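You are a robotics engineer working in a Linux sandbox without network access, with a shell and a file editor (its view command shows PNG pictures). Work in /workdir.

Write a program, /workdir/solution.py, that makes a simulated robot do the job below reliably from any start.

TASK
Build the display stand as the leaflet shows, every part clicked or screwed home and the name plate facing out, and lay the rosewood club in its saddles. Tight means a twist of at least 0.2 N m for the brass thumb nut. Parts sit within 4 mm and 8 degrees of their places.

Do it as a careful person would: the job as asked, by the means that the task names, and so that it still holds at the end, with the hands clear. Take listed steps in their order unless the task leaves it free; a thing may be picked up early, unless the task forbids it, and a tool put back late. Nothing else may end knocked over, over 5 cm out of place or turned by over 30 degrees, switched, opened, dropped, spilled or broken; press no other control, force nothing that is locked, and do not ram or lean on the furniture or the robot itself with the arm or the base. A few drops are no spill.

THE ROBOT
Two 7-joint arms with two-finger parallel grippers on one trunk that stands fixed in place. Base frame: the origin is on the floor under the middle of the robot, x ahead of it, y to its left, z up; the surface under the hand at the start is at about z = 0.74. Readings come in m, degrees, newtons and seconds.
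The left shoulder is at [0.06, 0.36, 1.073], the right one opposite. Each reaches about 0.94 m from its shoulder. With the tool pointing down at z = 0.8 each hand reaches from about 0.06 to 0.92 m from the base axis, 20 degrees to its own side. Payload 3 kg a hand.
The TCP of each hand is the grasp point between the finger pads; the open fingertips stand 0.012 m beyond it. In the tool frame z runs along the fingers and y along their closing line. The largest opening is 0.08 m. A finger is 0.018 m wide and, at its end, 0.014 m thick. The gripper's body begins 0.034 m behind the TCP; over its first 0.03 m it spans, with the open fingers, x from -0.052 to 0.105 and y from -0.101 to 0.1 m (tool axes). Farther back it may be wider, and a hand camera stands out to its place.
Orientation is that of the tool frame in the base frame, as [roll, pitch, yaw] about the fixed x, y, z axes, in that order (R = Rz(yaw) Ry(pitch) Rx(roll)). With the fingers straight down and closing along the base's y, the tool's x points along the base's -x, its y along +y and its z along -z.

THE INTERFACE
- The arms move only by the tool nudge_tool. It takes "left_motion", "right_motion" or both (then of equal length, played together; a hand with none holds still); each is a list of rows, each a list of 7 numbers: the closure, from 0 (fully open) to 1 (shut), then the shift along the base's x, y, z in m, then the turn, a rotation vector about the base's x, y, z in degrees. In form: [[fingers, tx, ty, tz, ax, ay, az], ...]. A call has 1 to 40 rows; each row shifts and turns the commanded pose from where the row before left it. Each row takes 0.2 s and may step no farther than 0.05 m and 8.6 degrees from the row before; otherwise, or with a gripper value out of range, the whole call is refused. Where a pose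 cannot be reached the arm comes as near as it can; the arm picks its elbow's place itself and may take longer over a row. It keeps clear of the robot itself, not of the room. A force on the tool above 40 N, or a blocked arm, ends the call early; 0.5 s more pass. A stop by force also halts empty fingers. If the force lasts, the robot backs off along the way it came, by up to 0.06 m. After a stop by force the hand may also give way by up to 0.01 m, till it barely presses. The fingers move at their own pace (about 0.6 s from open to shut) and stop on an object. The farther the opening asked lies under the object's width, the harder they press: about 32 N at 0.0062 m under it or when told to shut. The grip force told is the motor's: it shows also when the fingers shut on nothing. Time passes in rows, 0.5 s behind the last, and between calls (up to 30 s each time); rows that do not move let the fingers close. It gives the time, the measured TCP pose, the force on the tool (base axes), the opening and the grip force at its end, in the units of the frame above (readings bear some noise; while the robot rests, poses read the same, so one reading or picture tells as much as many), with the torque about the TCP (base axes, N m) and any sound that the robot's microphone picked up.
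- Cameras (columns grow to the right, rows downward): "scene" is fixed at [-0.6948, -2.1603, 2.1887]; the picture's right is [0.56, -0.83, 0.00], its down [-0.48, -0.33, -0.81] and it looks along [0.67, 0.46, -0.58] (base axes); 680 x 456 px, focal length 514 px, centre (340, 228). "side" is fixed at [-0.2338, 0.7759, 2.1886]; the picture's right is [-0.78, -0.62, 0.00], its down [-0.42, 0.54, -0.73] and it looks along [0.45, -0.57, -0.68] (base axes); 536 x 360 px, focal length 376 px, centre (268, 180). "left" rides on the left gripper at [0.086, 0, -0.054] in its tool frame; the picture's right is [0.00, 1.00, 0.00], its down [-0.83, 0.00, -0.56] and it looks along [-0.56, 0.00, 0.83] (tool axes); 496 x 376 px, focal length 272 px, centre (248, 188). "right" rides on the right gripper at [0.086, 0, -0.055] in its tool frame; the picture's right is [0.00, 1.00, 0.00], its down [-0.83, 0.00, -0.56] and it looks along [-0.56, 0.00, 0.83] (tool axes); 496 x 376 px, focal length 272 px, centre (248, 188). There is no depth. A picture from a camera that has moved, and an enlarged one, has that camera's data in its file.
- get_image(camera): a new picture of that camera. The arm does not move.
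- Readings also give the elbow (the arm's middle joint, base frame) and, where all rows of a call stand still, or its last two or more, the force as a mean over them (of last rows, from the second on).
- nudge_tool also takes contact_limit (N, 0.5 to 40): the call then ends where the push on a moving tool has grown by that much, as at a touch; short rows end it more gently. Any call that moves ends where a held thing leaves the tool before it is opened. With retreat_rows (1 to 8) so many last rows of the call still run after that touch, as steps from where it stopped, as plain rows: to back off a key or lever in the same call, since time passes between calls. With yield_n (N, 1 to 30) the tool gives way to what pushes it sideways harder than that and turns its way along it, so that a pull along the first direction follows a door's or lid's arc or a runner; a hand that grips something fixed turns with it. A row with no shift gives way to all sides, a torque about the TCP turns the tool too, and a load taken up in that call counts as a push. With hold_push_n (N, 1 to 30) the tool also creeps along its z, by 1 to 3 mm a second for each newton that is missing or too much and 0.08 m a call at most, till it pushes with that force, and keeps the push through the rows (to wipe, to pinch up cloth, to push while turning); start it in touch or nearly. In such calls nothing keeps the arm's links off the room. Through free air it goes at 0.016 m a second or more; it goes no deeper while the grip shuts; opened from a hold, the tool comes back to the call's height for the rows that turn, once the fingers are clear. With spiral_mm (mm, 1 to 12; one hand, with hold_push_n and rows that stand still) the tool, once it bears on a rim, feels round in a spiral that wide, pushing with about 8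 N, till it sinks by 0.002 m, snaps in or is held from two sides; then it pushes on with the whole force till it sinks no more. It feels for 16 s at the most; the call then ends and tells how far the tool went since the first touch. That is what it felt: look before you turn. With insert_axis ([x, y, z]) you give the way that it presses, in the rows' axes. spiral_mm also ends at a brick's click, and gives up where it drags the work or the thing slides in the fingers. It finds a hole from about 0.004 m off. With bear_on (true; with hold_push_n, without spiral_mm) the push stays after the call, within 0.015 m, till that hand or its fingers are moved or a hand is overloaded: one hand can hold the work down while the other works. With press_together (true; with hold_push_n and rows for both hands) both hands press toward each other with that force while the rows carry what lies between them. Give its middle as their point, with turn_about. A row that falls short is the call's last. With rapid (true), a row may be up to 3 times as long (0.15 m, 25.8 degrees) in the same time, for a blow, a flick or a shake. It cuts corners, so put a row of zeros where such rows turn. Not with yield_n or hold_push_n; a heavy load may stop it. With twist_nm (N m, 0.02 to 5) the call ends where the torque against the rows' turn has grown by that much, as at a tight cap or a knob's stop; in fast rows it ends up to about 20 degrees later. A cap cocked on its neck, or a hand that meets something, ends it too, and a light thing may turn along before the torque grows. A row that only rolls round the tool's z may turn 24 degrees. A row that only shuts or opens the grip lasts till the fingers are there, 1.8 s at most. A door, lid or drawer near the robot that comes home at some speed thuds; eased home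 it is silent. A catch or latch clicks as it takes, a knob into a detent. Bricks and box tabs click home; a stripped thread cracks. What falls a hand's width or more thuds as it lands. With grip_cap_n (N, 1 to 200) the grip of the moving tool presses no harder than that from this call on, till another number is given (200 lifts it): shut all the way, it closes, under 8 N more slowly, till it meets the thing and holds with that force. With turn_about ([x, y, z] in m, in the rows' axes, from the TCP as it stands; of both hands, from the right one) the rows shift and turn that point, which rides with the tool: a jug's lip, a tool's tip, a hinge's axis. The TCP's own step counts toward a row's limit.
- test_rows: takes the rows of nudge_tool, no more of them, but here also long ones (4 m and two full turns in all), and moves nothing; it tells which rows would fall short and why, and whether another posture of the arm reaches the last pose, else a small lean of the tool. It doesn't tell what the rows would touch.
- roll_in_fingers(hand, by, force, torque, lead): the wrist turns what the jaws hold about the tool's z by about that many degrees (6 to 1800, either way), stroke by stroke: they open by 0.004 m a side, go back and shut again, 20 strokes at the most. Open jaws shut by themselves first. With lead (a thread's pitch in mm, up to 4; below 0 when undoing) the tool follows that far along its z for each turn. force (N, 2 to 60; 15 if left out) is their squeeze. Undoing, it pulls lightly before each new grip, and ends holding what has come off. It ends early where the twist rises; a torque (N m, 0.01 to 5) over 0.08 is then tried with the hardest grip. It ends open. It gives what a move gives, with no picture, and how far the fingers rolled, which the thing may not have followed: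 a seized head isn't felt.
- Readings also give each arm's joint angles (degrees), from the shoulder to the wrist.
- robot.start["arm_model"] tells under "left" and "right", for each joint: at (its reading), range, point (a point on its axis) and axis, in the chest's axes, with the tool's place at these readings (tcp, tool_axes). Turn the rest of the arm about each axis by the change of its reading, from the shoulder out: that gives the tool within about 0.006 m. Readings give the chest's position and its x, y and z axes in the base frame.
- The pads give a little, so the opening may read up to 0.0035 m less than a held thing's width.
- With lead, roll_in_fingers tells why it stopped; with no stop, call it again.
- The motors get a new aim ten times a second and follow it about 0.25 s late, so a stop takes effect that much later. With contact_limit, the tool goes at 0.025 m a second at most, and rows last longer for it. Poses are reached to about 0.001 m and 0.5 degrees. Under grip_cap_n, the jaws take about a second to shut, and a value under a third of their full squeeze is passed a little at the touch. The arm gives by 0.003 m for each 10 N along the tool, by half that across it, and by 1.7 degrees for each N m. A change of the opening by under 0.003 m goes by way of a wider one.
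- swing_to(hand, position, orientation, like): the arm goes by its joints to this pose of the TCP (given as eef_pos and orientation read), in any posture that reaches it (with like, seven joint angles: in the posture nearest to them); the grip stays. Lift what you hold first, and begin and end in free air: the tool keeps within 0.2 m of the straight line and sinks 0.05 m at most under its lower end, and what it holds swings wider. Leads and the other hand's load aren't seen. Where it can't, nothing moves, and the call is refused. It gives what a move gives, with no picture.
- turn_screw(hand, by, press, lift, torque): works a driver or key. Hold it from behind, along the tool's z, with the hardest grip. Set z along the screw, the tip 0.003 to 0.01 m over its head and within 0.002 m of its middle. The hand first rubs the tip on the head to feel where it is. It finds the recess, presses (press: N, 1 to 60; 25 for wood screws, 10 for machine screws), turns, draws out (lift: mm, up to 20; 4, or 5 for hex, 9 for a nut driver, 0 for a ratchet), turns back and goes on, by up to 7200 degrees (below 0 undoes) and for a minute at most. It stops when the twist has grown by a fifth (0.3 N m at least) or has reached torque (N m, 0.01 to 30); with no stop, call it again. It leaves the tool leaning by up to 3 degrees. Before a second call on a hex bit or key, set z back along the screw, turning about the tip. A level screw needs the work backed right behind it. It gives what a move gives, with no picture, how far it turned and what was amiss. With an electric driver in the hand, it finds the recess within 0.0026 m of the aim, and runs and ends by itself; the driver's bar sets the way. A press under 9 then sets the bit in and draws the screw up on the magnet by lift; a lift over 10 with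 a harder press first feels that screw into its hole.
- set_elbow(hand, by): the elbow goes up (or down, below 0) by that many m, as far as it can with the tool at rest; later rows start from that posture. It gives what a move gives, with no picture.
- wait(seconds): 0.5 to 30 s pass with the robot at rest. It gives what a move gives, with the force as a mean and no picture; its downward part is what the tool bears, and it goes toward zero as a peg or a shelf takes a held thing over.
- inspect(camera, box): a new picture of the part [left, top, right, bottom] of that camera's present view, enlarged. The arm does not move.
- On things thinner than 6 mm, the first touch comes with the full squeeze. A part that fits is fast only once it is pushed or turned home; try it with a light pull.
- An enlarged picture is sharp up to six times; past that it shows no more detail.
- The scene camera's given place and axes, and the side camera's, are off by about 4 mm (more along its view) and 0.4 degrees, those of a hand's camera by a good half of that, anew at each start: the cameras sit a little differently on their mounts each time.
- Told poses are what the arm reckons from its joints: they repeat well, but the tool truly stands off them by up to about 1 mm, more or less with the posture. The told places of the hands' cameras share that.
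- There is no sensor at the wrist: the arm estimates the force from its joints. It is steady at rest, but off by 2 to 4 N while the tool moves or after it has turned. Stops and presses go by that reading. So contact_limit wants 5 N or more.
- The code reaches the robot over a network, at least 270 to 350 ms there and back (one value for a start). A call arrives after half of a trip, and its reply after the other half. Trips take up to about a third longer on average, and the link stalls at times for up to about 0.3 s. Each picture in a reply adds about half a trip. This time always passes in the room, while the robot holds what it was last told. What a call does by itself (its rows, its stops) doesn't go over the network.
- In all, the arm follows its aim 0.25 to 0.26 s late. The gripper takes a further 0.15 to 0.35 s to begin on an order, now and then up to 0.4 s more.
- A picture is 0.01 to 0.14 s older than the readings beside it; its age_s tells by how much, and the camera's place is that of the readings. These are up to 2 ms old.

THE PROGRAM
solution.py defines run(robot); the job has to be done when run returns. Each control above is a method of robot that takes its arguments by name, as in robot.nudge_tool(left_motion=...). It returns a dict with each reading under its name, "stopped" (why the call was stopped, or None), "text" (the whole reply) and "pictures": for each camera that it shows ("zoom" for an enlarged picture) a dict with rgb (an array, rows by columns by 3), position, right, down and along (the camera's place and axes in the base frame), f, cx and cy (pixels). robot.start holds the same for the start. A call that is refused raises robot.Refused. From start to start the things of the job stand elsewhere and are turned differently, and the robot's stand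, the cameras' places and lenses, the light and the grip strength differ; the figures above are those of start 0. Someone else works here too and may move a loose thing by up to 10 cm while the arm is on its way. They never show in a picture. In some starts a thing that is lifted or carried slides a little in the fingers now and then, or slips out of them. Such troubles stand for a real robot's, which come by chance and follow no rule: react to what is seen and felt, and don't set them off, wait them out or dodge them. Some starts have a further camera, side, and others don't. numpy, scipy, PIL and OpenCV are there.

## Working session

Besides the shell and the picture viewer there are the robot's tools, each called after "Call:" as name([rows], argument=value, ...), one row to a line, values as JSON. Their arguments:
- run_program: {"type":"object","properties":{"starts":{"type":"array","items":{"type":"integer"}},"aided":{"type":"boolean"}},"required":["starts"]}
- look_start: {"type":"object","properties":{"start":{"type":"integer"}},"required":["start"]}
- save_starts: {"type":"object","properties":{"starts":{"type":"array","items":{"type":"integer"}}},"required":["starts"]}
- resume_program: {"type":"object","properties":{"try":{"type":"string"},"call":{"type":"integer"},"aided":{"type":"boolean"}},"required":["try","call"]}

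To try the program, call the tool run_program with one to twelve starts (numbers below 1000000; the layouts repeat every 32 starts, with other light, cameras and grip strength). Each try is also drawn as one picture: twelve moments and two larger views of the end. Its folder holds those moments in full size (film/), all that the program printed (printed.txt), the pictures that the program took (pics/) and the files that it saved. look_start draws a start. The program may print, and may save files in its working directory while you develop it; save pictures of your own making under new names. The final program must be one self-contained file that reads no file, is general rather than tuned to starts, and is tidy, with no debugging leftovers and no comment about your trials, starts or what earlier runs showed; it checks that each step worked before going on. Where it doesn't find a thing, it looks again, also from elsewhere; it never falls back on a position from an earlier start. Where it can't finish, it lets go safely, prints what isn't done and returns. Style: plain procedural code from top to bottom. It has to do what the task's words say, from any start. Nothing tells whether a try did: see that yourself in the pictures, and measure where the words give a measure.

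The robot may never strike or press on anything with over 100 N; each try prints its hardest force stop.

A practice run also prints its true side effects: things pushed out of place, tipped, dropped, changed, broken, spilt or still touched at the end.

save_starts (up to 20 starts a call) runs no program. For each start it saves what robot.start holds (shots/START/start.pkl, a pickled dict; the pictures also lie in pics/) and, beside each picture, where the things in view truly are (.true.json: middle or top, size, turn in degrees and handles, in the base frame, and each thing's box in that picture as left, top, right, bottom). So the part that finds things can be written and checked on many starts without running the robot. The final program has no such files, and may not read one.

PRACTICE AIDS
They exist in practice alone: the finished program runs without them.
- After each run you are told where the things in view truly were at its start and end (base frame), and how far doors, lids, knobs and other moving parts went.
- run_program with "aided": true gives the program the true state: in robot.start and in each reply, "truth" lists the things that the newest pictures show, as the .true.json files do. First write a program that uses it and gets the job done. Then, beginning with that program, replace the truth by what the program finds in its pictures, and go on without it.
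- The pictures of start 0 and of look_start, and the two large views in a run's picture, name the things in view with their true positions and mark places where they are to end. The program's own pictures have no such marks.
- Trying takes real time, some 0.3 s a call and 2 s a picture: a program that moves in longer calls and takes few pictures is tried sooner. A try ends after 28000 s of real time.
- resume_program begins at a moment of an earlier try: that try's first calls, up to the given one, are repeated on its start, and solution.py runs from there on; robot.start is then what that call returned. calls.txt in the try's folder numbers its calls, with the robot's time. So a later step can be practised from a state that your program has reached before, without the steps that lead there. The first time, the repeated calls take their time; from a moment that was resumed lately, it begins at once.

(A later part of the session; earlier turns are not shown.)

```bash
cd /workdir && cat src/h_steps.py
```

```text
# ---------------------------------------------------------------- handling the parts

LEAD = 0.0015 / 360  # how far a nut goes down its stud for each degree
TIGHT = 0.35  # the twist, in N m, by which a nut is felt to be tight


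def holds(hand, width):
    return max(width - 0.007, 0.002) < finger_gap(hand) < width + 0.004


def clear_of(hand, part, pose):
    """The tool's pose, drawn back upward till the fingertips are just above the part."""
    away = unit(UP - pose[:3, 1] * pose[2, 1])
    tips = carry_points(pose, finger_points(finger_gap(hand)))[:, 2].min()
    top = min(corners(part)[:, 2].max(), pose[2, 3] + 0.025)
    return shifted(pose, max(top + 0.006 - tips, 0.012) * away)


def backed_off(pose, distance):
    return shifted(pose, -distance * pose[:3, 2])


def refuse(hand, place):
    cell['refused'].append((hand, place))
    return False


def can_carry_out(plan):
    """Tests the arms' whole ways, and bars the stance where one would fall short."""
    hand, grip = plan['hand'], plan['grip']
    source, target = plan['source'] @ grip['pose'], plan['target'] @ grip['pose']
    way = route(hand, tool(hand), source) + [source]
    if not can_follow(hand, way):
        return refuse(hand, source)
    carry = low_route(hand, source, target, plan['part'], grip)
    if not can_follow(hand, way + carry[::len(carry) // 10 + 1] + [target]):
        return refuse(hand, target)
    if plan['aim'] != 'other hand':
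        return True
    taker, place = other_hand(hand), plan['target'] @ plan['taken']['pose']
    return can_follow(taker, route(taker, tool(taker), backed_off(place, 0.14)) + [place]) or refuse(taker, place)


def workable_plan(parts, seat):
    for attempt in range(25):
        plans = itertools.chain([choose_plan(parts, seat)], map(righting_plan, parts), map(dragging_plan, parts))
        plan = next(filter(None, plans), None)
        if plan is None:
            return None
        park(other_hand(plan['hand']))
        if np.abs(reading(plan['hand'], 'joint angles')[2]) > 45 or attempt == 3 or plan['aim'] == 'other hand':
            park(plan['hand'])
        if can_carry_out(plan):
            return plan
    return None


def in_hand(part):
    """Tells whether the part is still held, and goes looking for it if it has slipped out."""
    if 'held' in part and not holds(part['hand'], part['width']):
        print('! SLIPPED', part['kind'], cell['robot'].n, tool(part['hand'])[:3, 3], finger_gap(part['hand']))  # DEV
        del part['held']
        find_again(part, middle(part))
    return 'held' in part


def pick_up(plan):
    """Looks at the part from afar and from close by, and grips it; tells whether it is in the hand."""
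    hand, part, grip = plan['hand'], plan['part'], plan['grip']
    spin, planned = inverse(part['pose']) @ plan['source'], plan['source'] @ grip['pose']
    ask_gap(hand, grip['width'] + SLACK)
    if not travel(hand, planned):
        return refuse(hand, planned)
    for close in (False, True):
        if not still_there(hand, part):
            found = find_again(part, middle(part), part['pose'])
            if found and 'examined' in part and apart(found['pose'], part['pose']) < 0.002:
                found['faint'] = True
            return False
        place = part['pose'] @ spin @ grip['pose']
        if apart(place, planned) > 0.005 or np.linalg.norm(turn_between(place, planned)) > 12:
            return False
        move(hand, place if close else clear_of(hand, part, place), pace=0.003 if close else 0.005, contact_limit=7)
    if apart(tool(hand), place) < 0.0025:
        set_gap(hand, 0)
    if not holds(hand, grip['width']):
        set_gap(hand, grip['width'] + SLACK)
        move(hand, clear_of(hand, part, tool(hand)), pace=0.005)
        find_again(part, middle(part), part['pose'])
        return refuse(hand, planned)
    part.update(hand=hand, width=grip['width'], held=inverse(tool(hand)) @ part['pose'] @ spin)
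    return True


def carry_to(plan, pose):
    """Carries the part to above a pose; tells whether it has come there."""
    hand, part = plan['hand'], plan['part']
    park(other_hand(hand))
    grip = dict(plan['grip'], pose=inverse(part['held']))
    way = low_route(hand, tool(hand), pose @ grip['pose'], part, grip)
    print('    carry', len(way), 'heights', [round((p[2, 3] - cell['table']) * 1e3) for p in way[::4]])  # DEV
    if move(hand, way[0], pace=0.008, settle=0):
        move(hand, *way[1:], pace=0.016)
    if apart(tool(hand), way[-1]) > 0.003: print('    short', (tool(hand) - way[-1])[:3, 3], turn_between(tool(hand), way[-1]), reading(hand, 'ft_force'))  # DEV
    return in_hand(part) and apart(tool(hand), way[-1]) < 0.01


def let_go(part):
    hand = part['hand']
    del part['held']
    set_gap(hand, part['width'] + SLACK)
    move(hand, clear_of(hand, part, tool(hand)), pace=0.008)


def lower(hand, goal):
    """Lowers the tool gently till it meets something; gives its height above the goal."""
    move(hand, shifted(goal, -0.004 * UP), pace=0.002, settle=0, contact_limit=6)
    return tool(hand)[2, 3] - goal[2, 3]


def set_aside(plan):
    """Puts the part down on the table: where the plan has it wait, or else where there is room, or where it was."""
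    hand, part = plan['hand'], plan['part']
    elsewhere = itertools.islice(resting_places(part, hand, plan['grip'], plan['rest'], 0.3), 0, 24, 6)
    for spot in itertools.chain([plan['target']] * (plan['aim'] == 'table'), elsewhere, [plan['source']]):
        if carry_to(plan, spot):
            sighted = sight_held(part, take_view(hand, corners(part, 0.012)))
            goal = spot @ inverse(part['held'])
            move(hand, shifted(goal, 0.01 * UP), pace=0.005, contact_limit=6)
            if (lower(hand, goal) < 0.006 or not sighted) and in_hand(part):
                let_go(part)
                if lean(part['pose']) > 4 or not sighted or part['kind'] == 'plate':
                    find_again(part, middle(part))
                else:
                    part['pose'] = frame((*part['pose'][:2, 3], spot[2, 3]), turn('z', heading(part['pose'][:3, 0])))
        if not in_hand(part):
            return


def drag(plan):
    """Presses the fingertips on the part and draws it along; then looks where it has come to lie."""
    hand, part = plan['hand'], plan['part']
    start, shift = plan['source'] @ plan['grip']['pose'], (plan['target'] - plan['source'])[:3, 3]
    ask_gap(hand, SLACK)
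    if travel(hand, start) and move(hand, shifted(start, 0.008 * UP), pace=0.005, contact_limit=7):
        lower(hand, shifted(start, -0.004 * UP))
        pressed = shifted(tool(hand), -0.0025 * UP)
        move(hand, pressed, shifted(pressed, shift), pace=0.002)
    refuse(hand, start)
    find_again(part, middle(part) + shift / 2, plan['target'])


def hand_over(plan):
    """Holds the part out to the other hand, which takes it by its top and stands it on the table."""
    giver, taker, part, grip = plan['hand'], other_hand(plan['hand']), plan['part'], plan['taken']
    sight_held(part, take_view(giver, corners(part, 0.012)))
    if not carry_to(plan, plan['target']):
        return
    ask_gap(taker, grip['width'] + SLACK)
    arrived = move(taker, *route(taker, tool(taker), backed_off(part['pose'] @ grip['pose'], 0.14)))
    for distance in 0.08, 0.04, 0:
        arrived = arrived and holds(giver, part['width'])
        if arrived:
            fingers = hand_as_thing(tool(giver), finger_gap(giver))
            sight_held(part, take_view(taker, corners(part, 0.012)), [fingers])
            arrived = move(taker, backed_off(part['pose'] @ grip['pose'], distance), pace=0.005, contact_limit=7)
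    if arrived and set_gap(taker, 0) and holds(taker, grip['width']):
        part.update(hand=taker, width=grip['width'], held=inverse(tool(taker)) @ part['pose'])
        plan.update(hand=taker, grip=grip, rest=np.eye(3))
    else:
        refuse(giver, plan['source'] @ plan['grip']['pose'])
    free = other_hand(plan['hand'])
    set_gap(free, max(finger_gap(free), cell['opening'][free]) + SLACK)
    move(free, backed_off(tool(free), 0.13), pace=0.01)


def turned_about(pose, point, degrees):
    return frame(point, turn('z', degrees)) @ frame(-point) @ pose


def screw_tight(part, home):
    """Runs the nut down its stud, stroke by stroke, and on till it is tight; if that is at its home, it is fast."""
    hand, width = part['hand'], part['width']
    first, axis, obstacles = tool(hand), part['pose'][:3, 3], others_than(part)
    height, sunk, stops = part['pose'][2, 3] - home[2, 3], 0, 0

    def pose_at(angle, sink):
        return shifted(turned_about(first, axis, angle), -min(sink, height) * UP)

    def is_free(angle):
        pose = pose_at(angle, height)
        room = room_for(carry_points(pose, hand_points(width + SLACK)), obstacles)
        return arm_ease(hand, pose) > 0.5 * arm_ease(hand, first) and room > 0.3

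    def stroke(end, step, lead, **options):
        start = turn_between(first, tool(hand))[2]
        angles = np.linspace(start, end, int(abs(end - start) / step) + 2)[1:]
        move(hand, *(pose_at(angle, sunk + (behind - angle) * lead) for angle in angles), settle=1, **options)

    ahead, behind = (way * max([0, *itertools.takewhile(lambda step: is_free(way * step), range(10, 101, 10))])
                     for way in (-1, 1))
    print('    strokes', ahead, behind, round(height * 1e3, 1))  # DEV
    if behind - ahead < 20:
        refuse(hand, first)
        return
    stroke(behind, 7, 0)
    while stops < 6 and sunk < height + 0.003:
        free_run = (height - 0.002 - sunk) / LEAD
        end = max(ahead, behind - max(free_run, 45))
        if free_run > 45:
            stroke(end, 7, LEAD)
        else:
            stroke(end, 3, LEAD, twist_nm=TIGHT)
            if cell['reading']['stopped']:
                stroke(end, 3, LEAD)
                stops += 1
            else:
                stops = max(stops - 1, 0)
        sunk += (behind - end) * LEAD
        print('      stroke', round(behind - end), 'sum', round(sunk / LEAD), stops, reading(hand, 'wrist_torque')[2])  # DEV
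        set_gap(hand, width + 0.007)
        stroke(behind, 7, 0)
        set_gap(hand, 0)
        if not holds(hand, width):
            return
    set_gap(hand, width + 0.007)
    views = [take_view(hand, corners(part, 0.012))]
    pose, share = fit(dict(part, pose=home), views, obstacles, (1, 1, 4, 0.01, 0.01, 0.01), (4, 2.5, 1.5, 1),
                      [frame(rise * MM * UP) for rise in (3, 6, 9)])
    note('screwed', dict(part, pose=home), pose, share, share, views)  # DEV
    part['fast'] = pose[2, 3] - home[2, 3] < 0.0025 if share > 0.3 else stops >= 6


def hook_in(part, goal):
    """Dips one end of the plate into its slot and draws it against the slot's end, so that the other end clears."""
    hand, home = part['hand'], goal @ part['held']
    over, dipped, drawn, level = (home @ frame((along * MM, 0, rise * MM), turn('y', tilt)) @ inverse(part['held'])
                                  for along, rise, tilt in ((-2.5, 18, 4), (-2.5, 11, 4), (1.5, 11, 4), (1.5, 7, 0)))
    move(hand, over, pace=0.003)
    if move(hand, dipped, pace=0.002, contact_limit=6):
        move(hand, drawn, level, pace=0.0008)
    print('    hooked', ((tool(hand) - level)[:3, 3] * 1e3).round(1), reading(hand, 'ft_force'))  # DEV


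def push_home(part, goal):
    """Lowers the part into its seat, feels for the hole if it meets the rim, and presses; tells whether it is in."""
    hand, clicks, since = part['hand'], part['model']['clicks'], cell['clicks']
    height = lower(hand, goal)
    print('    lowered', ((tool(hand) - goal)[:3, 3] * 1e3).round(1))  # DEV
    if part['kind'] == 'club':
        return height < 0.007
    if height > 0.003:
        nudge(hand, still_rows(hand, 3), hold_push_n=8, spiral_mm=3, insert_axis=[0, 0, -1])
    for force in 14, 25:
        if tool(hand)[2, 3] - goal[2, 3] < 0.005 and holds(hand, part['width']):
            move(hand, shifted(tool(hand), -0.01 * UP), pace=0.002, settle=0, contact_limit=force)
        print('    pressed', ((tool(hand) - goal)[:3, 3] * 1e3).round(1))  # DEV
        height, part['fast'] = tool(hand)[2, 3] - goal[2, 3], clicks and cell['clicks'] > since
        if part['fast'] or (height < 0.0025 and not clicks):
            return True
    return height < 0.0015


def bring_home(plan, seat, depth):
    """Sights the held part over its seat (given in the stand's frame), and pushes it home or sets it on its thread."""
    hand, part, stand = plan['hand'], plan['part'], cell['stand']
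    if not carry_to(plan, stand['pose'] @ seat):
        return False
    view = take_view(hand)
    if not sight_held(part, view) or not sight_stand([view]):
        return False
    for _ in range(3):
        move(hand, shifted(stand['pose'] @ seat @ inverse(part['held']), (depth + 0.01) * UP), pace=0.008)
        if not in_hand(part):
            return False
        around = np.vstack([corners(part, 0.008), corners(dict(part, pose=stand['pose'] @ seat), 0.006)])
        views = [take_view(hand), take_view(hand, around)]
        if not sight_held(part, views[1]):
            return False
        sight_stand(views)
        goal = stand['pose'] @ seat @ inverse(part['held'])
        move(hand, shifted(goal, (depth + 0.003) * UP), pace=0.003, contact_limit=8)
        if part['kind'] == 'plate':
            hook_in(part, goal)
        if part['kind'] == 'nut':
            arrived = abs(lower(hand, shifted(goal, depth * UP))) < 0.0025
        else:
            arrived = push_home(part, goal)
        if arrived or not holds(hand, part['width']):
            return part['fast'] or in_hand(part)
        move(hand, shifted(tool(hand), 0.008 * UP), pace=0.004)
    return False


def shows_as_known(hand, part):
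    views, spin = [take_view(hand, corners(part, 0.012))], min(3, spin_doubt(part['model']))
    pose, share = fit(part, views, others_than(part), (3, 3, 2, 2, 2, spin), (5, 3, 1.5, 1))
    note('seated', part, pose, share, share, views)  # DEV
    return share > 0.4 and apart(pose, part['pose']) < 0.0025 and lean(pose) < 4


def is_seated(hand, part, seat):
    """Looks at a part that has been let go, from several sides if in doubt, and tells whether it sits in its seat."""
    in_place = sight_stand([take_view(hand)])
    if not in_place:
        survey_again()
    part['pose'] = home = cell['stand']['pose'] @ seat
    if not part['fast'] and not (in_place and part['kind'] not in ('nut', 'plate', 'club') and shows_as_known(hand, part)):
        found = find_again(part, middle(part), home)
        if not found or part['kind'] == 'nut':
            return False
        error = inverse(home) @ found['pose']
        spun = abs(wrap(heading(error[:3, 0]), part['model']['period'])) if part['model']['period'] else 0
        if np.linalg.norm(middle(found) - middle(part)) > 0.0035 or max(lean(error), spun) > 7:
            return False
        part = found
    cell['things'] = others_than(part)
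    return True


def join_stand(kind, foot):
    """From now on a part of this kind counts as a piece of the stand."""
    stand, pieces = cell['stand']['model'], SHAPES[kind]
    edges, solids = (np.c_[rows[:, :3] + foot, rows[:, 3:]] for rows in (pieces['edges'], pieces['solids']))
    cell['stand']['model'] = shape([stand['edges'], edges], np.vstack([stand['solids'], solids]),
                                   stand['stuff'], stand['marks'], 360, floors=stand['floors'])


def mount(kind, foot, depth):
    """Carries out one step of the leaflet; tells whether the part is in its place."""
    cell['refused'] = []
    for _ in range(24):
        snapshot()  # DEV
        if not things_of(kind) and not look_for(kind):
            return False
        part = things_of(kind)[0]
        if kind in ('plate', 'club') and 'examined' not in part:
            find_again(part, middle(part), part['pose'])
            continue
        home = cell['stand']['pose'] @ frame(foot)
        threaded = [nut for nut in things_of(kind) if kind == 'nut' and np.hypot(*(nut['pose'] - home)[:2, 3]) < 0.005]
        plan = workable_plan(threaded or things_of(kind), home)
        if plan is None or (threaded and plan['aim'] != 'seat'):
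            return False
        hand, part, seat = plan['hand'], plan['part'], inverse(cell['stand']['pose']) @ plan['target']
        print('  plan', hand, plan['aim'], round(plan['cost'], 2), plan['source'][:3, 3], tool_angles(hand, plan['source'] @ plan['grip']['pose']).round(), plan['target'][:3, 3], tool_angles(hand, plan['target'] @ plan['grip']['pose']).round(), round(lean(plan['target'])))  # DEV
        if plan['aim'] == 'drag':
            drag(plan)
            continue
        if not pick_up(plan):
            continue
        if plan['aim'] == 'other hand':
            hand_over(plan)
        elif plan['aim'] == 'seat' and (threaded or bring_home(plan, seat, depth)):
            if kind == 'nut':
                screw_tight(part, cell['stand']['pose'] @ seat)
            let_go(part)
            if is_seated(hand, part, seat):
                return True
        if in_hand(part):
            set_aside(plan)
            if 'held' in part:
                return False
            if plan['aim'] == 'seat':
                survey_again()
    return False


def run(robot):
    chest = np.array(robot.start['chest position'])
    cell.update(robot=robot, reading=robot.start, things=[], done=[], refused=[], clicks=0, table=0.74, mount={}, lens={},
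                opening=dict.fromkeys(HANDS, WIDEST), shoulder={hand: chest + (0.06, 0.36 * SIDE[hand], 0) for hand in HANDS})
    try:
        if survey():
            build()
    except robot.Refused as refusal:
        print('The robot refused:', refusal)
    finish()


def build():
    for kind, foot, depth in STEPS[len(cell['done']):]:
        print('STEP', kind, foot, cell['reading']['time_s'], time.strftime('%H:%M:%S'))  # DEV
        if not mount(kind, np.array(foot) * MM, depth * MM):
            break
        join_stand(kind, np.array(foot) * MM)
        cell['done'].append((kind, foot, depth))


def finish():
    """Puts down what is still held, takes the hands clear and tells what isn't done."""
    for part in cell['things']:
        if 'held' in part:
            hand = part['hand']
            lower(hand, shifted(tool(hand), (cell['table'] - corners(part)[:, 2].min()) * UP))
            let_go(part)
    for hand in HANDS:
        park(hand)
    left = [kind for kind, _, _ in STEPS[len(cell['done']):]]
    print('Not done: ' + ', '.join(left) if left else 'The stand is built and the club is on it.')
```

```bash
cd /workdir && cat src/dev_tools.py && cat x_drop.py && cat t17.py t19.py mkres.py build.py && grep -n "\*\*" o1.txt; ls runs | tail -30
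```

```text
import pickle, time
np.set_printoptions(suppress=True, linewidth=200, precision=4)
NAMES = {'walnut plinth': 'plinth', 'red leather panel': 'panel', 'wooden token': 'token', 'silver washer': 'washer', 'name plate': 'plate', 'rosewood club': 'club', 'brass thumb nut': 'nut', 'silver concho': 'concho'}
VERBOSE = [1]
import builtins, os
def print(*a, **k):
    if 'robot' not in cell: return builtins.print(*a, **k)
    with open('log.txt', 'a') as f: builtins.print(*a, file=f)
    t = str(a[0])
    if t.startswith(('Not done', 'The stand', '!')): builtins.print(*a)
def watch(T):
    seen = cell.setdefault('truth', [])
    for t in T:
        if 'yaw' in t and not any(o['name'] == t['name'] and np.abs(np.subtract(o['centre'], t['centre'])).max() < 0.003 and abs(o['tilt'] - t['tilt']) < 3 for o in seen):
            held = [p for p in cell['things'] if 'held' in p and p['kind'] == NAMES.get(t['name'], t['name'])]
            if cell['reading']['time_s'] > 100 and not held: print('        truth', t['name'], t['centre'], 'yaw', t['yaw'], 'tilt', t['tilt'])
            seen.append(t)
class Spy:
    def __init__(self, robot): self.robot, self.start, self.Refused = robot, robot.start, robot.Refused; self.n = 0
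    def __getattr__(self, name):
        def call(**k):
            self.n += 1
            r = getattr(self.robot, name)(**k)
            if r.get('truth') and r.get('pictures'): cell['last truth'] = r['truth']; watch(r['truth'])
            return r
        return call
real_run = run
def trace(name, arguments, reply):
    cell['calls'] = cell.get('calls', 0) + 1
    opts = {k: v for k, v in arguments.items() if 'motion' not in k}
    h = arguments.get('hand') or ('left' if 'left_motion' in arguments else 'right')
    known = ('eef_pos', 'orientation', 'ft_force', 'mean force', 'wrist_torque', 'finger_gap', 'grasp_force', 'joint angles', 'elbow', 'chest position', 'chest axes', 'time_s', 'truth', 'stops so far', 'head pan, tilt')
    extra = [l for l in reply['text'].split('\n') if l.strip() and not l.split(':')[0].endswith(known) and 'joints allow' not in l]
    extra = ' '.join(extra).replace('the force on the tool changed by as much as was asked', 'TOUCH').replace("; the commanded pose now lies on the row's line, as far along as the tool got", '').replace('; the commanded pose is now the measured one', '')
    if VERBOSE[0] > 1 or (VERBOSE[0] and (extra or reply['stopped']) and 'twist_nm' not in opts):
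        print('   ', f"#{cell['robot'].n}", round(reply['time_s'], 1), time.strftime('%M:%S'), name[:5], h[0], ' '.join(f'{k[:6]}={np.round(v, 3) if k != "hand" else ""}' for k, v in opts.items()), (reading(h, 'eef_pos') * 1e3).round(1), 'F', reading(h, 'ft_force'), 'gap', round(reply[h + '_finger_gap'] * 1e3, 1), '|', extra[:330])
def truth_things(T):
    out = []
    for t in T:
        kind = NAMES.get(t['name'], t['name'])
        if kind not in SHAPES: continue
        z = t['foot_top_z'][0]
        if kind == 'plinth': z += 0.024
        if kind == 'club': z = t['centre'][2] - 0.034
        if kind in SHAPES: out.append(dict(kind=kind, model=SHAPES[kind], pose=frame([*t['centre'][:2], z], turn('z', t['yaw'])), tilt=t['tilt']))
    return out
def shot(h, name, box=None):
    r = cell['robot'].get_image(camera=h) if box is None else cell['robot'].inspect(camera=h, box=box)
    pic = list(r['pictures'].values())[0]
    pic['tool'] = tool(h); pic['gap'] = float(reading(h, 'finger_gap')); pic['truth'] = r.get('truth'); pic['hand'] = h
    cv2.imwrite(name + '.png', pic['rgb'][:, :, ::-1]); pickle.dump(pic, open(name + '.pkl', 'wb'))
    return r
NOMINAL = frame((0.0857, 0, -0.0548), np.array([(0, 1, 0), (-0.8269, 0, -0.5623), (-0.5623, 0, 0.8269)]).T)
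def keep(view, picture, hand):
    cell['shots'] = n = cell.get('shots', 0) + 1
    view['n'] = n
    pickle.dump(dict(rgb=picture['rgb'], f=picture['f'], cx=picture['cx'], cy=picture['cy'], tool=view['tool'], gap=float(reading(hand, 'finger_gap')), hand=hand, mount=cell['mount'][hand], truth=cell.get('last truth')), open(f'v{n:03d}.pkl', 'wb'))
def load_view(f):
    p = pickle.load(open(f, 'rb'))
    cell.setdefault('mount', {h: NOMINAL for h in HANDS})
    if 'mount' in p: cell['mount'][p['hand']] = p['mount']
    v = make_view(p['hand'], p, p['tool'], p['gap']); v['rgb'] = p['rgb']; v['gap'] = p['gap']; v['hand'] = p['hand']; v['truth'] = p.get('truth')
    return v
def draw(view, items, sc=1.0, others=()):
    im = view['image'].clip(0, 255).astype(np.uint8)[:, :, ::-1].copy() if 'rgb' not in view else view['rgb'][:, :, ::-1].copy()
    im[~view['clear']] = im[~view['clear']] // 2 + np.array([0, 0, 60], np.uint8)
    im = cv2.resize(im, None, fx=sc, fy=sc, interpolation=cv2.INTER_CUBIC)
    for thing in items:
        P, T = visible_edges(thing, view, [o for o in others if o is not thing]); pose = thing['pose']
        for u in project(view, carry_points(pose, P)):
            cv2.circle(im, (int((u[0] * sc - .5) * 16), int((u[1] * sc - .5) * 16)), 10, (0, 255, 0), -1, cv2.LINE_AA, 4)
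    return im
def montage(ims, cols, name='m.png'):
    ims = list(ims) + [ims[0] * 0] * (-len(ims) % cols)
    cv2.imwrite(name, np.vstack([np.hstack(ims[i:i + cols]) for i in range(0, len(ims), cols)]))
def report():
    print('table', cell['table'], 'top', cell['table top'][:, 0].min(0), cell['table top'][:, 0].max(0))
    for t in cell['things']: print('   ', t['kind'], (t['pose'][:3, 3] * 1e3).round(1), round(heading(t['pose'][:3, 0]), 1), t.get('note', ())[:2])
def note(what, thing, pose, share, rating, views):
    d = inverse(thing['pose']) @ pose
    print(f"      {what} {thing['kind']} v{views[-1].get('n')} share {share:.2f} rating {rating:.2f} moved", (d[:3, 3] * 1e3).round(1), Rotation.from_matrix(d[:3, :3]).as_rotvec(degrees=True).round(1))
    pickle.dump(dict(what=what, thing=thing, pose=pose, share=share, views=[v.get('n') for v in views], others=[o for o in cell['things'] if o['kind'] != thing['kind'] or apart(o['pose'], thing['pose']) > 0.02], table=cell['table']), open(f"n{views[-1].get('n'):03d}_{what}.pkl", 'wb'))

def snapshot(tag=''):
    n = cell['robot'].n
    state = {k: v for k, v in cell.items() if k not in ('robot', 'rated', 'overview', 'fits', 'fresh')}
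    state['overview'] = [(v['n'], v['stop']) for v in cell['overview']]; state['home'] = cell.get('home', os.getcwd())
    state['overview'] = [(v.get('file', os.path.abspath(f"v{v['n']:03d}.pkl")), v['stop']) for v in cell['overview']]
    pickle.dump(state, open(f's{n:03d}.pkl', 'wb'))
    print('   snapshot', n, tag)
def restore(robot, folder, n):
    cell.update(pickle.load(open(f'/workdir/runs/{folder}/s{n:03d}.pkl', 'rb')))
    cell.update(robot=Spy(robot), reading=robot.start); cell['robot'].n = n
    mounts = dict(cell['mount']); views = []
    for f, stop in cell['overview']:
        if not f.startswith('/workdir'): f = f'/workdir/runs/{folder}/' + os.path.basename(f)
        views.append(dict(load_view(f), stop=stop, file=f, n=0))
    cell['overview'] = views; cell['mount'] = mounts
    for t in cell['things']: t['model'] = SHAPES[t['kind']]; t.setdefault('fast', False)
    for kind, foot, _ in cell['done']: join_stand(kind, np.array(foot) * MM)

def judge(robot):
    T = []
    for cam in ('scene', 'side', 'left', 'right'):
        try: r = robot.get_image(camera=cam)
        except robot.Refused: continue
        for t in r.get('truth') or []:
            if 'yaw' in t and not any(o['name'] == t['name'] and np.abs(np.subtract(o['centre'], t['centre'])).max() < 0.003 for o in T): T.append(t)
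    P = [t for t in T if t['name'] == 'walnut plinth']
    if not P: return
    into = inverse(frame([*P[0]['centre'][:2], P[0]['foot_top_z'][0] + 0.024], turn('z', P[0]['yaw']))); out = []
    for kind, foot, _ in ALL_STEPS:
        want = np.array(foot) * MM + SHAPES[kind]['bounds'].mean(0)
        c = [(np.linalg.norm(carry_points(into, t['centre']) - want), t) for t in T if NAMES.get(t['name'], t['name']) == kind]
        if not c: out.append(kind + ' unseen'); continue
        d, t = min(c, key=lambda e: e[0]); per = SHAPES[kind]['period']
        spin = wrap(t['yaw'] - P[0]['yaw'], per) if per else 0
        if d > 0.0028 or t['tilt'] > 3 or abs(spin) > 3: out.append(f"{kind} off {((carry_points(into, t['centre']) - want) * 1e3).round(1)} tilt {t['tilt']} spin {spin}")
    print('! JUDGE', out)
ALL_STEPS = list(STEPS)
def run(robot):
    real_run(Spy(robot)); judge(robot)
import zlib
DROPPED = set(); RNG = [None]
real_move = move
def carry_to(plan, pose):
    hand, part = plan['hand'], plan['part']
    park(other_hand(hand))
    grip = dict(plan['grip'], pose=inverse(part['held']))
    way = low_route(hand, tool(hand), pose @ grip['pose'], part, grip)
    print('    carry', len(way), 'heights', [round((p[2, 3] - cell['table']) * 1e3) for p in way[::4]])
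    key = len(cell['done'])
    if move(hand, way[0], pace=0.008, settle=0):
        if key not in DROPPED and part['kind'] in DROPS and len(way) > 4:
            DROPPED.add(key); k = int(RNG[0].integers(2, len(way) - 1))
            move(hand, *way[1:k], pace=0.016, settle=0); set_gap(hand, part['width'] + 0.006); set_gap(hand, 0)
            print('! TEST DROP', part['kind'], tool(hand)[:3, 3], round(from_table_edge(tool(hand)[:3, 3]), 3)); move(hand, *way[k:], pace=0.016)
        else: move(hand, *way[1:], pace=0.016)
    if apart(tool(hand), way[-1]) > 0.003: print('    short', (tool(hand) - way[-1])[:3, 3], turn_between(tool(hand), way[-1]), reading(hand, 'ft_force'))
    return in_hand(part) and apart(tool(hand), way[-1]) < 0.01
def build():
    seed = zlib.crc32(cell['robot'].start['pictures']['left']['rgb'].tobytes()); RNG[0] = np.random.default_rng(seed)
    global DROPS
    chosen, DROPS = SUBSETS[seed % len(SUBSETS)]
    STEPS[:] = ALL_STEPS[:] = [STEPS[i] for i in chosen]; print('! SUBSET', [s[0] for s in STEPS])
    for kind, foot, depth in STEPS:
        print('STEP', kind, foot, cell['reading']['time_s'], time.strftime('%H:%M:%S'))
        if not mount(kind, np.array(foot) * MM, depth * MM): print('! FAILED', kind); break
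        join_stand(kind, np.array(foot) * MM); cell['done'].append((kind, foot, depth))
SUBSETS = [((0, 1, 3), ("panel", "washer", "nut")), ((0, 5, 7, 8), ("token", "concho")), ((6, 7, 8), ("plate", "concho")), ((9, 10, 11, 12, 13), ("club", "slim pillar"))]
from sol import *
import sys
def load(run,n):
    cell.update(pickle.load(open(f'/workdir/runs/{run}/s{n:03d}.pkl','rb')))
    for t in cell['things']: t['model']=SHAPES[t['kind']]; t.setdefault('fast',False)
    for kind,foot,_ in cell['done']: join_stand(kind,np.array(foot)*MM)
    cell['refused']=[]
def topview(name='m.png',extra=(),sc=900):
    im=np.full((int(1.5*sc),int(1.1*sc),3),255,np.uint8)
    px=lambda p:np.int32(np.c_[(p[:,0]-0.25)*sc,(0.75-p[:,1])*sc])
    cv2.polylines(im,[px(cell['table top'][:,0])],True,(0,0,0))
    for t in cell['things']:
        for so in t['model']['solids']:
            b=carry_points(t['pose'],so[:3]+FOOTPRINT*(so[3:6]+so[7])); cv2.polylines(im,[cv2.convexHull(px(b))],True,(200,0,0))
    for P in extra:
        for u in px(P): cv2.circle(im,tuple(map(int,u)),1,(0,0,255))
    cv2.imwrite(name,np.rot90(im))
if __name__=='__main__':
    load(sys.argv[1],int(sys.argv[2])); kind,foot,_=STEPS[len(cell['done'])]
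    for t in cell['things']: print(t['kind'],t['pose'][:3,3],round(heading(t['pose'][:3,0])),round(lean(t['pose'])))
    for part in things_of(kind):
        seat=cell['stand']['pose']@frame(np.array(foot)*MM); ch=grips(part); per=part['model']['period']
        for nm,pose in (('src',part['pose']),('dst',seat)):
            st=stances(part,pose,ch,per); print(nm,{(h[0],n,round(tool_angles('left',ch[n]['pose'])[1])):round(s['cost'],2) for (h,n),s in st.items()})
        print(len(list(free_spots(part,14,np.eye(3)))), len(stances(part,part['pose'],loose_grips(part),360)))
    topview()
from t17 import *
import glob,re
rng=np.random.default_rng(int(sys.argv[1]))
REST={'washer':[(0,0),(0,180)],'nut':[(0,0),(0,90),(0,165)],'token':[(0,0),(0,90),(0,180)],'concho':[(0,44),(0,150)],
 'slim pillar':[(0,90),(90,90)],'stout pillar':[(0,90),(90,90),(0,180)],'small saddle':[(0,0),(0,90),(90,90),(0,180)],'large saddle':[(0,0),(90,90),(0,180),(0,90)],
 'plate':[(0,90),(0,-90),(0,180)],'panel':[(0,0)]}
snaps=[]
for run in ('030_start102','030_start103','030_start104','030_start98','030_start92','030_start77'):
    lines=open(f'runs/{run}/log.txt').read().split('\n')
    snaps+=[(run,int(lines[i+1].split()[1])) for i,l in enumerate(lines) if l.startswith('STEP')]
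for trial in range(int(sys.argv[2])):
    run,n=snaps[rng.integers(len(snaps))]; cell.clear(); load(run,n); kind,foot,_=STEPS[len(cell['done'])]
    if kind not in REST: continue
    part=things_of(kind)[0]; cell['things']=[t for t in cell['things'] if t is part or t['kind']!=kind]
    seat=cell['stand']['pose']@frame(np.array(foot)*MM); rest=REST[kind][rng.integers(len(REST[kind]))]; src=part['pose'][:2,3].copy()
    for k in range(300):
        u=rng.random(); xy=src*u+seat[:2,3]*(1-u)+rng.normal(0,0.04,2)
        fl=floors_at(xy,others_than(part),8)[0]
        pose=frame((*xy,cell['table']+fl*MM),turn('z',rng.uniform(0,360)))@at_rest(part['model'],turn('zx',rest))
        P=carry_points(pose,np.vstack([body_points(part['model']),part['model']['edges'][:,:3]]))
        if fl<34 and distance_from(others_than(part),P+0.001*UP).min()>0 and from_table_edge(xy)>0.02: break
    part['pose']=pose; chain=[]; t0=time.time()
    for a in range(6):
        p=next(filter(None,itertools.chain([choose_plan([part],seat)],map(righting_plan,[part]),map(dragging_plan,[part]))),None)
        if p is None: chain.append('**NONE**'); break
        chain.append(f"{p['aim']}{p['hand'][0].upper()}:{p['cost']:.1f}")
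        if p['aim']=='seat': break
        if p['aim']=='other hand':
            q=next(resting_places(part,other_hand(p['hand']),p['taken'],np.eye(3),0.3),None)
            if q is None: chain.append('**NOSPOT**'); break
            part['pose']=q
        elif p['aim']=='table' and lean(p['target'])<=part['model']['steady']+1: part['pose']=frame((*p['target'][:2,3],cell['table']),turn('z',heading(p['target'][:3,0])))
        else: part['pose']=p['target']
    else: chain.append('**LOOP**')
    print(trial,run[9:],n,kind,rest,'floor',fl,xy.round(3),' '.join(chain),round(time.time()-t0),flush=True)
    if '**' in chain[-1]: pickle.dump((run,n,pose),open(f'mc_{sys.argv[1]}_{trial}.pkl','wb'))
import sys,subprocess
# mkres.py RUN N [steps] [verbose] [extra code file]
run,n=sys.argv[1],int(sys.argv[2]); steps=int(sys.argv[3]) if len(sys.argv)>3 else 99; verb=int(sys.argv[4]) if len(sys.argv)>4 else 1
extra=open(sys.argv[5]).read() if len(sys.argv)>5 else ''
open('x_resume.py','w').write(f'''
def prepare(): pass
{extra}
def run(robot):
    VERBOSE[0] = {verb}
    restore(robot, '{run}', {n})
    del STEPS[len(cell['done']) + {steps}:]
    prepare()
    build(); finish(); judge(robot)
''')
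subprocess.run(['python','build.py','dev','x_resume.py'])
import sys,glob,re
# build.py final | build.py dev [extra files...]
mode=sys.argv[1]
files=sorted(glob.glob('/workdir/src/[a-z]_*.py'))
parts=[open(f).read().rstrip('\n') for f in files]
if mode!='final': parts+= [open('/workdir/src/dev_tools.py').read()]+[open(f).read() for f in sys.argv[2:]]
text='\n\n\n'.join(parts)+'\n'
if mode=='final': text=''.join(l for l in text.splitlines(True) if not l.rstrip().endswith('# DEV'))
open('/workdir/solution.py' if mode!='lib' else '/workdir/sol.py','w').write(text)
3:2 98 356 nut (0, 90) floor 0 [0.421 0.021] other handL:0.0 **NOSPOT** 4
21:21 98 753 large saddle (0, 180) floor 25 [0.539 0.325] tableL:0.2 tableL:0.0 tableL:0.0 tableL:0.0 tableL:0.0 tableL:0.0 **LOOP** 31
22:22 92 593 large saddle (90, 90) floor 4 [0.714 0.35 ] tableL:0.0 tableL:0.0 tableL:0.0 tableL:0.0 tableL:0.0 tableL:0.0 **LOOP** 14
31:31 104 644 large saddle (90, 90) floor 4 [0.557 0.359] tableL:0.0 tableL:0.0 tableL:0.0 tableL:0.0 tableL:0.0 tableL:0.0 **LOOP** 6
38:38 92 96 washer (0, 0) floor 0 [ 0.87  -0.099] **NONE** 1
52:53 92 468 concho (0, 150) floor 0 [ 0.534 -0.262] **NONE** 10
56:58 104 644 large saddle (0, 180) floor 4 [0.589 0.405] tableL:0.0 tableL:0.0 tableL:0.0 tableL:0.0 tableL:0.0 tableL:0.0 **LOOP** 33
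60:62 98 753 large saddle (0, 180) floor 25 [0.586 0.363] tableL:0.8 tableL:0.0 tableL:0.0 tableL:0.0 tableL:0.0 tableL:0.0 **LOOP** 13
64:66 104 644 large saddle (90, 90) floor 23 [ 0.577 -0.137] dragL:0.0 tableL:0.0 tableL:0.0 tableL:0.0 tableL:0.0 tableL:0.0 **LOOP** 29
73:75 104 644 large saddle (0, 180) floor 4 [0.645 0.35 ] tableL:0.2 tableL:0.0 tableL:0.0 tableL:0.0 tableL:0.0 tableL:0.0 **LOOP** 21
84:86 102 815 large saddle (90, 90) floor 25 [0.677 0.116] dragL:0.2 tableL:0.1 tableL:0.0 tableL:0.0 tableL:0.0 tableL:0.0 **LOOP** 10
130:137 92 135 nut (0, 90) floor 0 [ 0.797 -0.501] other handR:0.0 **NOSPOT** 2
030_start102
030_start103
030_start104
030_start77
030_start85
030_start92
030_start96
030_start98
031_start129
031_start131
031_start133
031_start136
031_start139
031_start141
031_start144
031_start147
031_start150
031_start153
031_start156
031_start158
032_start130
032_start132
032_start134
032_start137
032_start140
032_start143
032_start146
032_start149
032_start152
032_start155
```

```bash
cd /workdir && cp -r src src_v6 && python build.py lib && for r in 132 134; do echo == $r; grep -n -E "^!|STEP|snapshot|again" runs/032_start$r/log.txt | cut -c1-150 | head -90; done
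```

```text
== 132
20:! SUBSET ['panel', 'token', 'concho', 'concho']
21:STEP panel (0, 12, 0) 99.4 18:09:30
22:   snapshot 52 
36:STEP token (0, 12, 0) 177.4 18:10:16
37:   snapshot 75 
43:! TEST DROP token [0.65   0.0583 0.8123] 0.25
44:! SLIPPED token 90 [0.6702 0.0302 0.8111] 0.0
47:! examine token [0.67   0.0308] None
48:    again plinth [ 0.6143 -0.4661  0.9398] (0.63, 0.77)
49:    again leaflet [ 0.2757 -0.8343 -0.1518] (0.84, 0.93)
50:    again brass tray [ 0.0961 -2.2968 -1.4041] (0.67, 0.72)
51:    again pillar tray [-0.4243  0.9268 -0.0722] (0.67, 0.6)
52:    again club [ 0.0315  0.2253 -0.0912] (0.83, 0.92)
54:! examine token [0.688 0.024] None
56:! examine token [0.648 0.134] (array([0.6399, 0.0822, 0.7703]), 22)
57:   snapshot 146 
73:STEP concho (110, -42, -10) 419.7 18:16:11
74:   snapshot 169 
79:! TEST DROP concho [ 0.6424 -0.2463  0.7983] 0.242
80:! SLIPPED concho 184 [ 0.6136 -0.0783  0.8112] 0.0
82:! examine concho [ 0.6136 -0.0772] None
84:    again plinth [ 0.1253 -0.9111 -1.1901] (0.64, 0.78)
85:    again leaflet [ 0.5235 -1.0543 -0.3081] (0.84, 0.93)
86:    again brass tray [ 0.054   2.6146 -1.3627] (0.66, 0.68)
87:    again pillar tray [ 0.3871  0.3422 -0.7218] (0.67, 0.59)
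88:    again club [ 0.0422  0.3243 -0.4144] (0.83, 0.97)
90:! examine concho [ 0.5669 -0.4557] (array([ 0.567 , -0.4557,  0.7389]), 1)
91:   snapshot 235 
98:! SLIPPED concho 247 [ 0.642  -0.2901  0.7896] 0.0
101:! examine concho [ 0.642  -0.2901] (array([ 0.6431, -0.2457,  0.7431]), 0)
102:   snapshot 253 
117:STEP concho (-110, -42, -10) 670.5 18:20:44
118:   snapshot 273 
122:! examine concho [ 0.5669 -0.4558] None
123:    again plinth [ 1.6249 -0.52    0.198 ] (0.63, 0.78)
124:    again leaflet [-0.4305 -1.0665  1.2749] (0.84, 0.87)
125:    again brass tray [-0.0293 -2.9006 -1.12  ] (0.67, 0.71)
126:    again pillar tray [ 0.3477  0.1857 -0.6585] (0.67, 0.62)
127:    again club [ 0.2625  0.2289 -0.4934] (0.83, 0.98)
129:! examine concho [0.648 0.13 ] None
131:! examine concho [ 0.62  -0.338] (array([ 0.6277, -0.3254,  0.7454]), 43)
132:   snapshot 338 
137:! TEST DROP concho [ 0.5979 -0.1914  0.8072] 0.198
138:! SLIPPED concho 353 [0.6152 0.1408 0.8105] 0.0
140:! examine concho [0.6159 0.1407] None
142:    again plinth [ 1.5322 -0.19   -0.2686] (0.64, 0.81)
143:    again leaflet [0.0842 0.1134 0.3909] (0.84, 0.88)
144:    again brass tray [ 0.1706  0.0787 -1.4312] (0.67, 0.72)
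145:    again pillar tray [-0.1357 -0.3141 -0.366 ] (0.66, 0.59)
146:    again club [ 0.1274  0.3651 -0.319 ] (0.82, 0.99)
148:! examine concho [0.646 0.128] None
150:! examine concho [ 0.692 -0.054] None
152:! examine concho [0.644 0.084] None
154:! examine concho [ 0.656 -0.082] None
156:! examine concho [0.696 0.13 ] None
158:! examine concho [ 0.644 -0.038] None
160:! examine concho [ 0.696 -0.01 ] None
162:! examine concho [ 0.566 -0.28 ] None
164:! examine concho [ 0.5326 -0.1496] None
166:! examine concho [ 0.7513 -0.2506] None
168:! examine concho [ 0.4753 -0.3196] None
170:! examine concho [ 0.4875 -0.3717] None
171:   snapshot 510 
172:    again plinth [ 1.7758 -0.2606 -0.2722] (0.63, 0.79)
173:    again leaflet [ 0.6029 -0.2933 -0.0528] (0.84, 0.9)
174:    again brass tray [ 0.1078  0.3337 -1.2494] (0.67, 0.72)
175:    again pillar tray [ 0.6791  0.2193 -1.0882] (0.66, 0.62)
176:    again club [ 0.0521  0.3021 -0.2702] (0.82, 0.97)
178:! examine concho [0.648 0.134] None
180:! examine concho [0.644 0.09 ] None
182:! examine concho [ 0.692 -0.066] None
184:! examine concho [ 0.694 -0.022] None
186:! examine concho [ 0.642 -0.018] None
188:! examine concho [ 0.65 -0.08] None
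190:! examine concho [0.698 0.116] None
192:! examine concho [ 0.564 -0.28 ] None
194:! examine concho [ 0.5326 -0.1495] None
196:! examine concho [ 0.4754 -0.3194] None
198:! examine concho [ 0.4877 -0.3717] None
200:! examine concho [ 0.7509 -0.2521] None
202:! examine concho [ 0.4551 -0.3981] None
203:! FAILED concho
205:! JUDGE ['concho unseen', 'concho unseen']
== 134
20:! SUBSET ['panel', 'token', 'concho', 'concho']
21:STEP panel (0, 12, 0) 96.3 18:09:55
22:   snapshot 53 
36:STEP token (0, 12, 0) 169.9 18:10:45
37:   snapshot 77 
42:! TEST DROP token [0.7368 0.1353 0.8066] 0.285
43:! SLIPPED token 92 [0.6051 0.0504 0.7926] 0.0
46:! examine token [0.6056 0.0503] None
47:    again plinth [-0.2736  0.3339  0.2592] (0.67, 0.82)
48:    again leaflet [-0.4529  0.0538  1.4421] (0.82, 1.04)
49:    again brass tray [ 0.2714 -0.2982 -1.1612] (0.64, 0.69)
50:    again pillar tray [ 0.5768  0.1197 -0.7371] (0.67, 0.73)
51:    again club [ 0.1251 -0.088   0.0624] (0.82, 1.01)
53:! examine token [ 0.75  -0.022] None
55:! examine token [ 0.708 -0.036] None
57:! examine token [ 0.616 -0.33 ] None
59:! examine token [ 0.76  -0.066] None
61:! examine token [ 0.746 -0.33 ] None
63:! examine token [ 0.75  -0.136] None
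65:! examine token [0.706 0.078] None
67:! examine token [0.754 0.074] None
69:! examine token [ 0.912  -0.3565] None
71:! examine token [ 0.8563 -0.4393] None
73:! examine token [ 0.6897 -0.5122] None
74:   snapshot 233 
75:    again plinth [-0.2313  0.3493 -0.2165] (0.66, 0.81)
76:    again leaflet [ 0.7757 -0.2707  0.2766] (0.82, 0.97)
77:    again brass tray [ 0.421  -0.0906 -0.9203] (0.64, 0.74)
78:    again pillar tray [ 0.7036  0.0221 -0.9283] (0.68, 0.74)
79:    again club [-0.1356  0.3063  0.1974] (0.82, 1.03)
81:! examine token [ 0.75 -0.02] None
83:! examine token [ 0.708 -0.034] None
85:! examine token [ 0.616 -0.33 ] None
87:! examine token [ 0.76  -0.064] None
89:! examine token [ 0.746 -0.33 ] None
91:! examine token [0.706 0.078] None
93:! examine token [ 0.748 -0.136] None
95:! examine token [0.75  0.086] (array([0.7364, 0.1353, 0.7631]), 0)
111:STEP concho (110, -42, -10) 950.3 18:28:46
112:   snapshot 346 
117:! TEST DROP concho [ 0.6679 -0.1755  0.8107] 0.216
118:! SLIPPED concho 360 [ 0.6838 -0.1334  0.8111] 0.0
121:! examine concho [ 0.6843 -0.1336] (array([ 0.668 , -0.1758,  0.7629]), 1)
122:   snapshot 366 
137:STEP concho (-110, -42, -10) 1040.5 18:30:02
138:   snapshot 388 
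143:! TEST DROP concho [ 0.6607 -0.0217  0.81  ] 0.209
144:! SLIPPED concho 402 [0.6743 0.0858 0.81  ] 0.0
147:! examine concho [0.6746 0.0852] None
148:    again plinth [ 0.2641  0.7832 -0.6285] (0.6, 0.79)
149:    again leaflet [ 0.7047 -0.4415 -0.006 ] (0.82, 1.05)
150:    again brass tray [ 0.0713 -0.137  -0.747 ] (0.65, 0.73)
151:    again pillar tray [ 0.6182  0.0835 -0.7117] (0.66, 0.72)
152:    again club [ 0.0584  0.0657 -0.2007] (0.82, 1.03)
154:! examine concho [ 0.614 -0.33 ] None
156:! examine concho [ 0.76  -0.068] None
158:! examine concho [ 0.746 -0.33 ] None
160:! examine concho [ 0.75  -0.136] None
162:! examine concho [0.706 0.078] None
164:! examine concho [0.752 0.08 ] None
166:! examine concho [ 0.716 -0.04 ] None
168:! examine concho [0.756 0.036] None
170:! examine concho [ 0.853  -0.4399] None
172:! examine concho [ 0.534  -0.4187] None
174:! examine concho [ 0.5236 -0.3682] None
175:   snapshot 549 
176:    again plinth [ 0.236   0.6555 -0.4557] (0.61, 0.8)
177:    again leaflet [ 0.8929 -0.2112 -0.3653] (0.82, 0.96)
178:    again brass tray [ 0.5633 -0.0224 -0.8309] (0.64, 0.74)
179:    again pillar tray [ 0.1339  0.0094 -0.9639] (0.66, 0.73)
180:    again club [ 0.1023  0.4036 -0.1553] (0.82, 1.03)
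182:! examine concho [ 0.746 -0.33 ] None
184:! examine concho [ 0.612 -0.33 ] None
186:! examine concho [ 0.76  -0.078] None
188:! examine concho [ 0.75  -0.136] None
190:! examine concho [0.706 0.08 ] None
192:! examine concho [0.754 0.072] None
194:! examine concho [ 0.716 -0.04 ] None
196:! examine concho [0.756 0.028] None
198:! examine concho [ 0.8531 -0.4402] None
200:! examine concho [ 0.6921 -0.5042] None
202:! examine concho [ 0.523  -0.3671] None
203:! FAILED concho
205:! JUDGE ['concho off [106.8 -19.9   9.4] tilt 0 spin 0']
```

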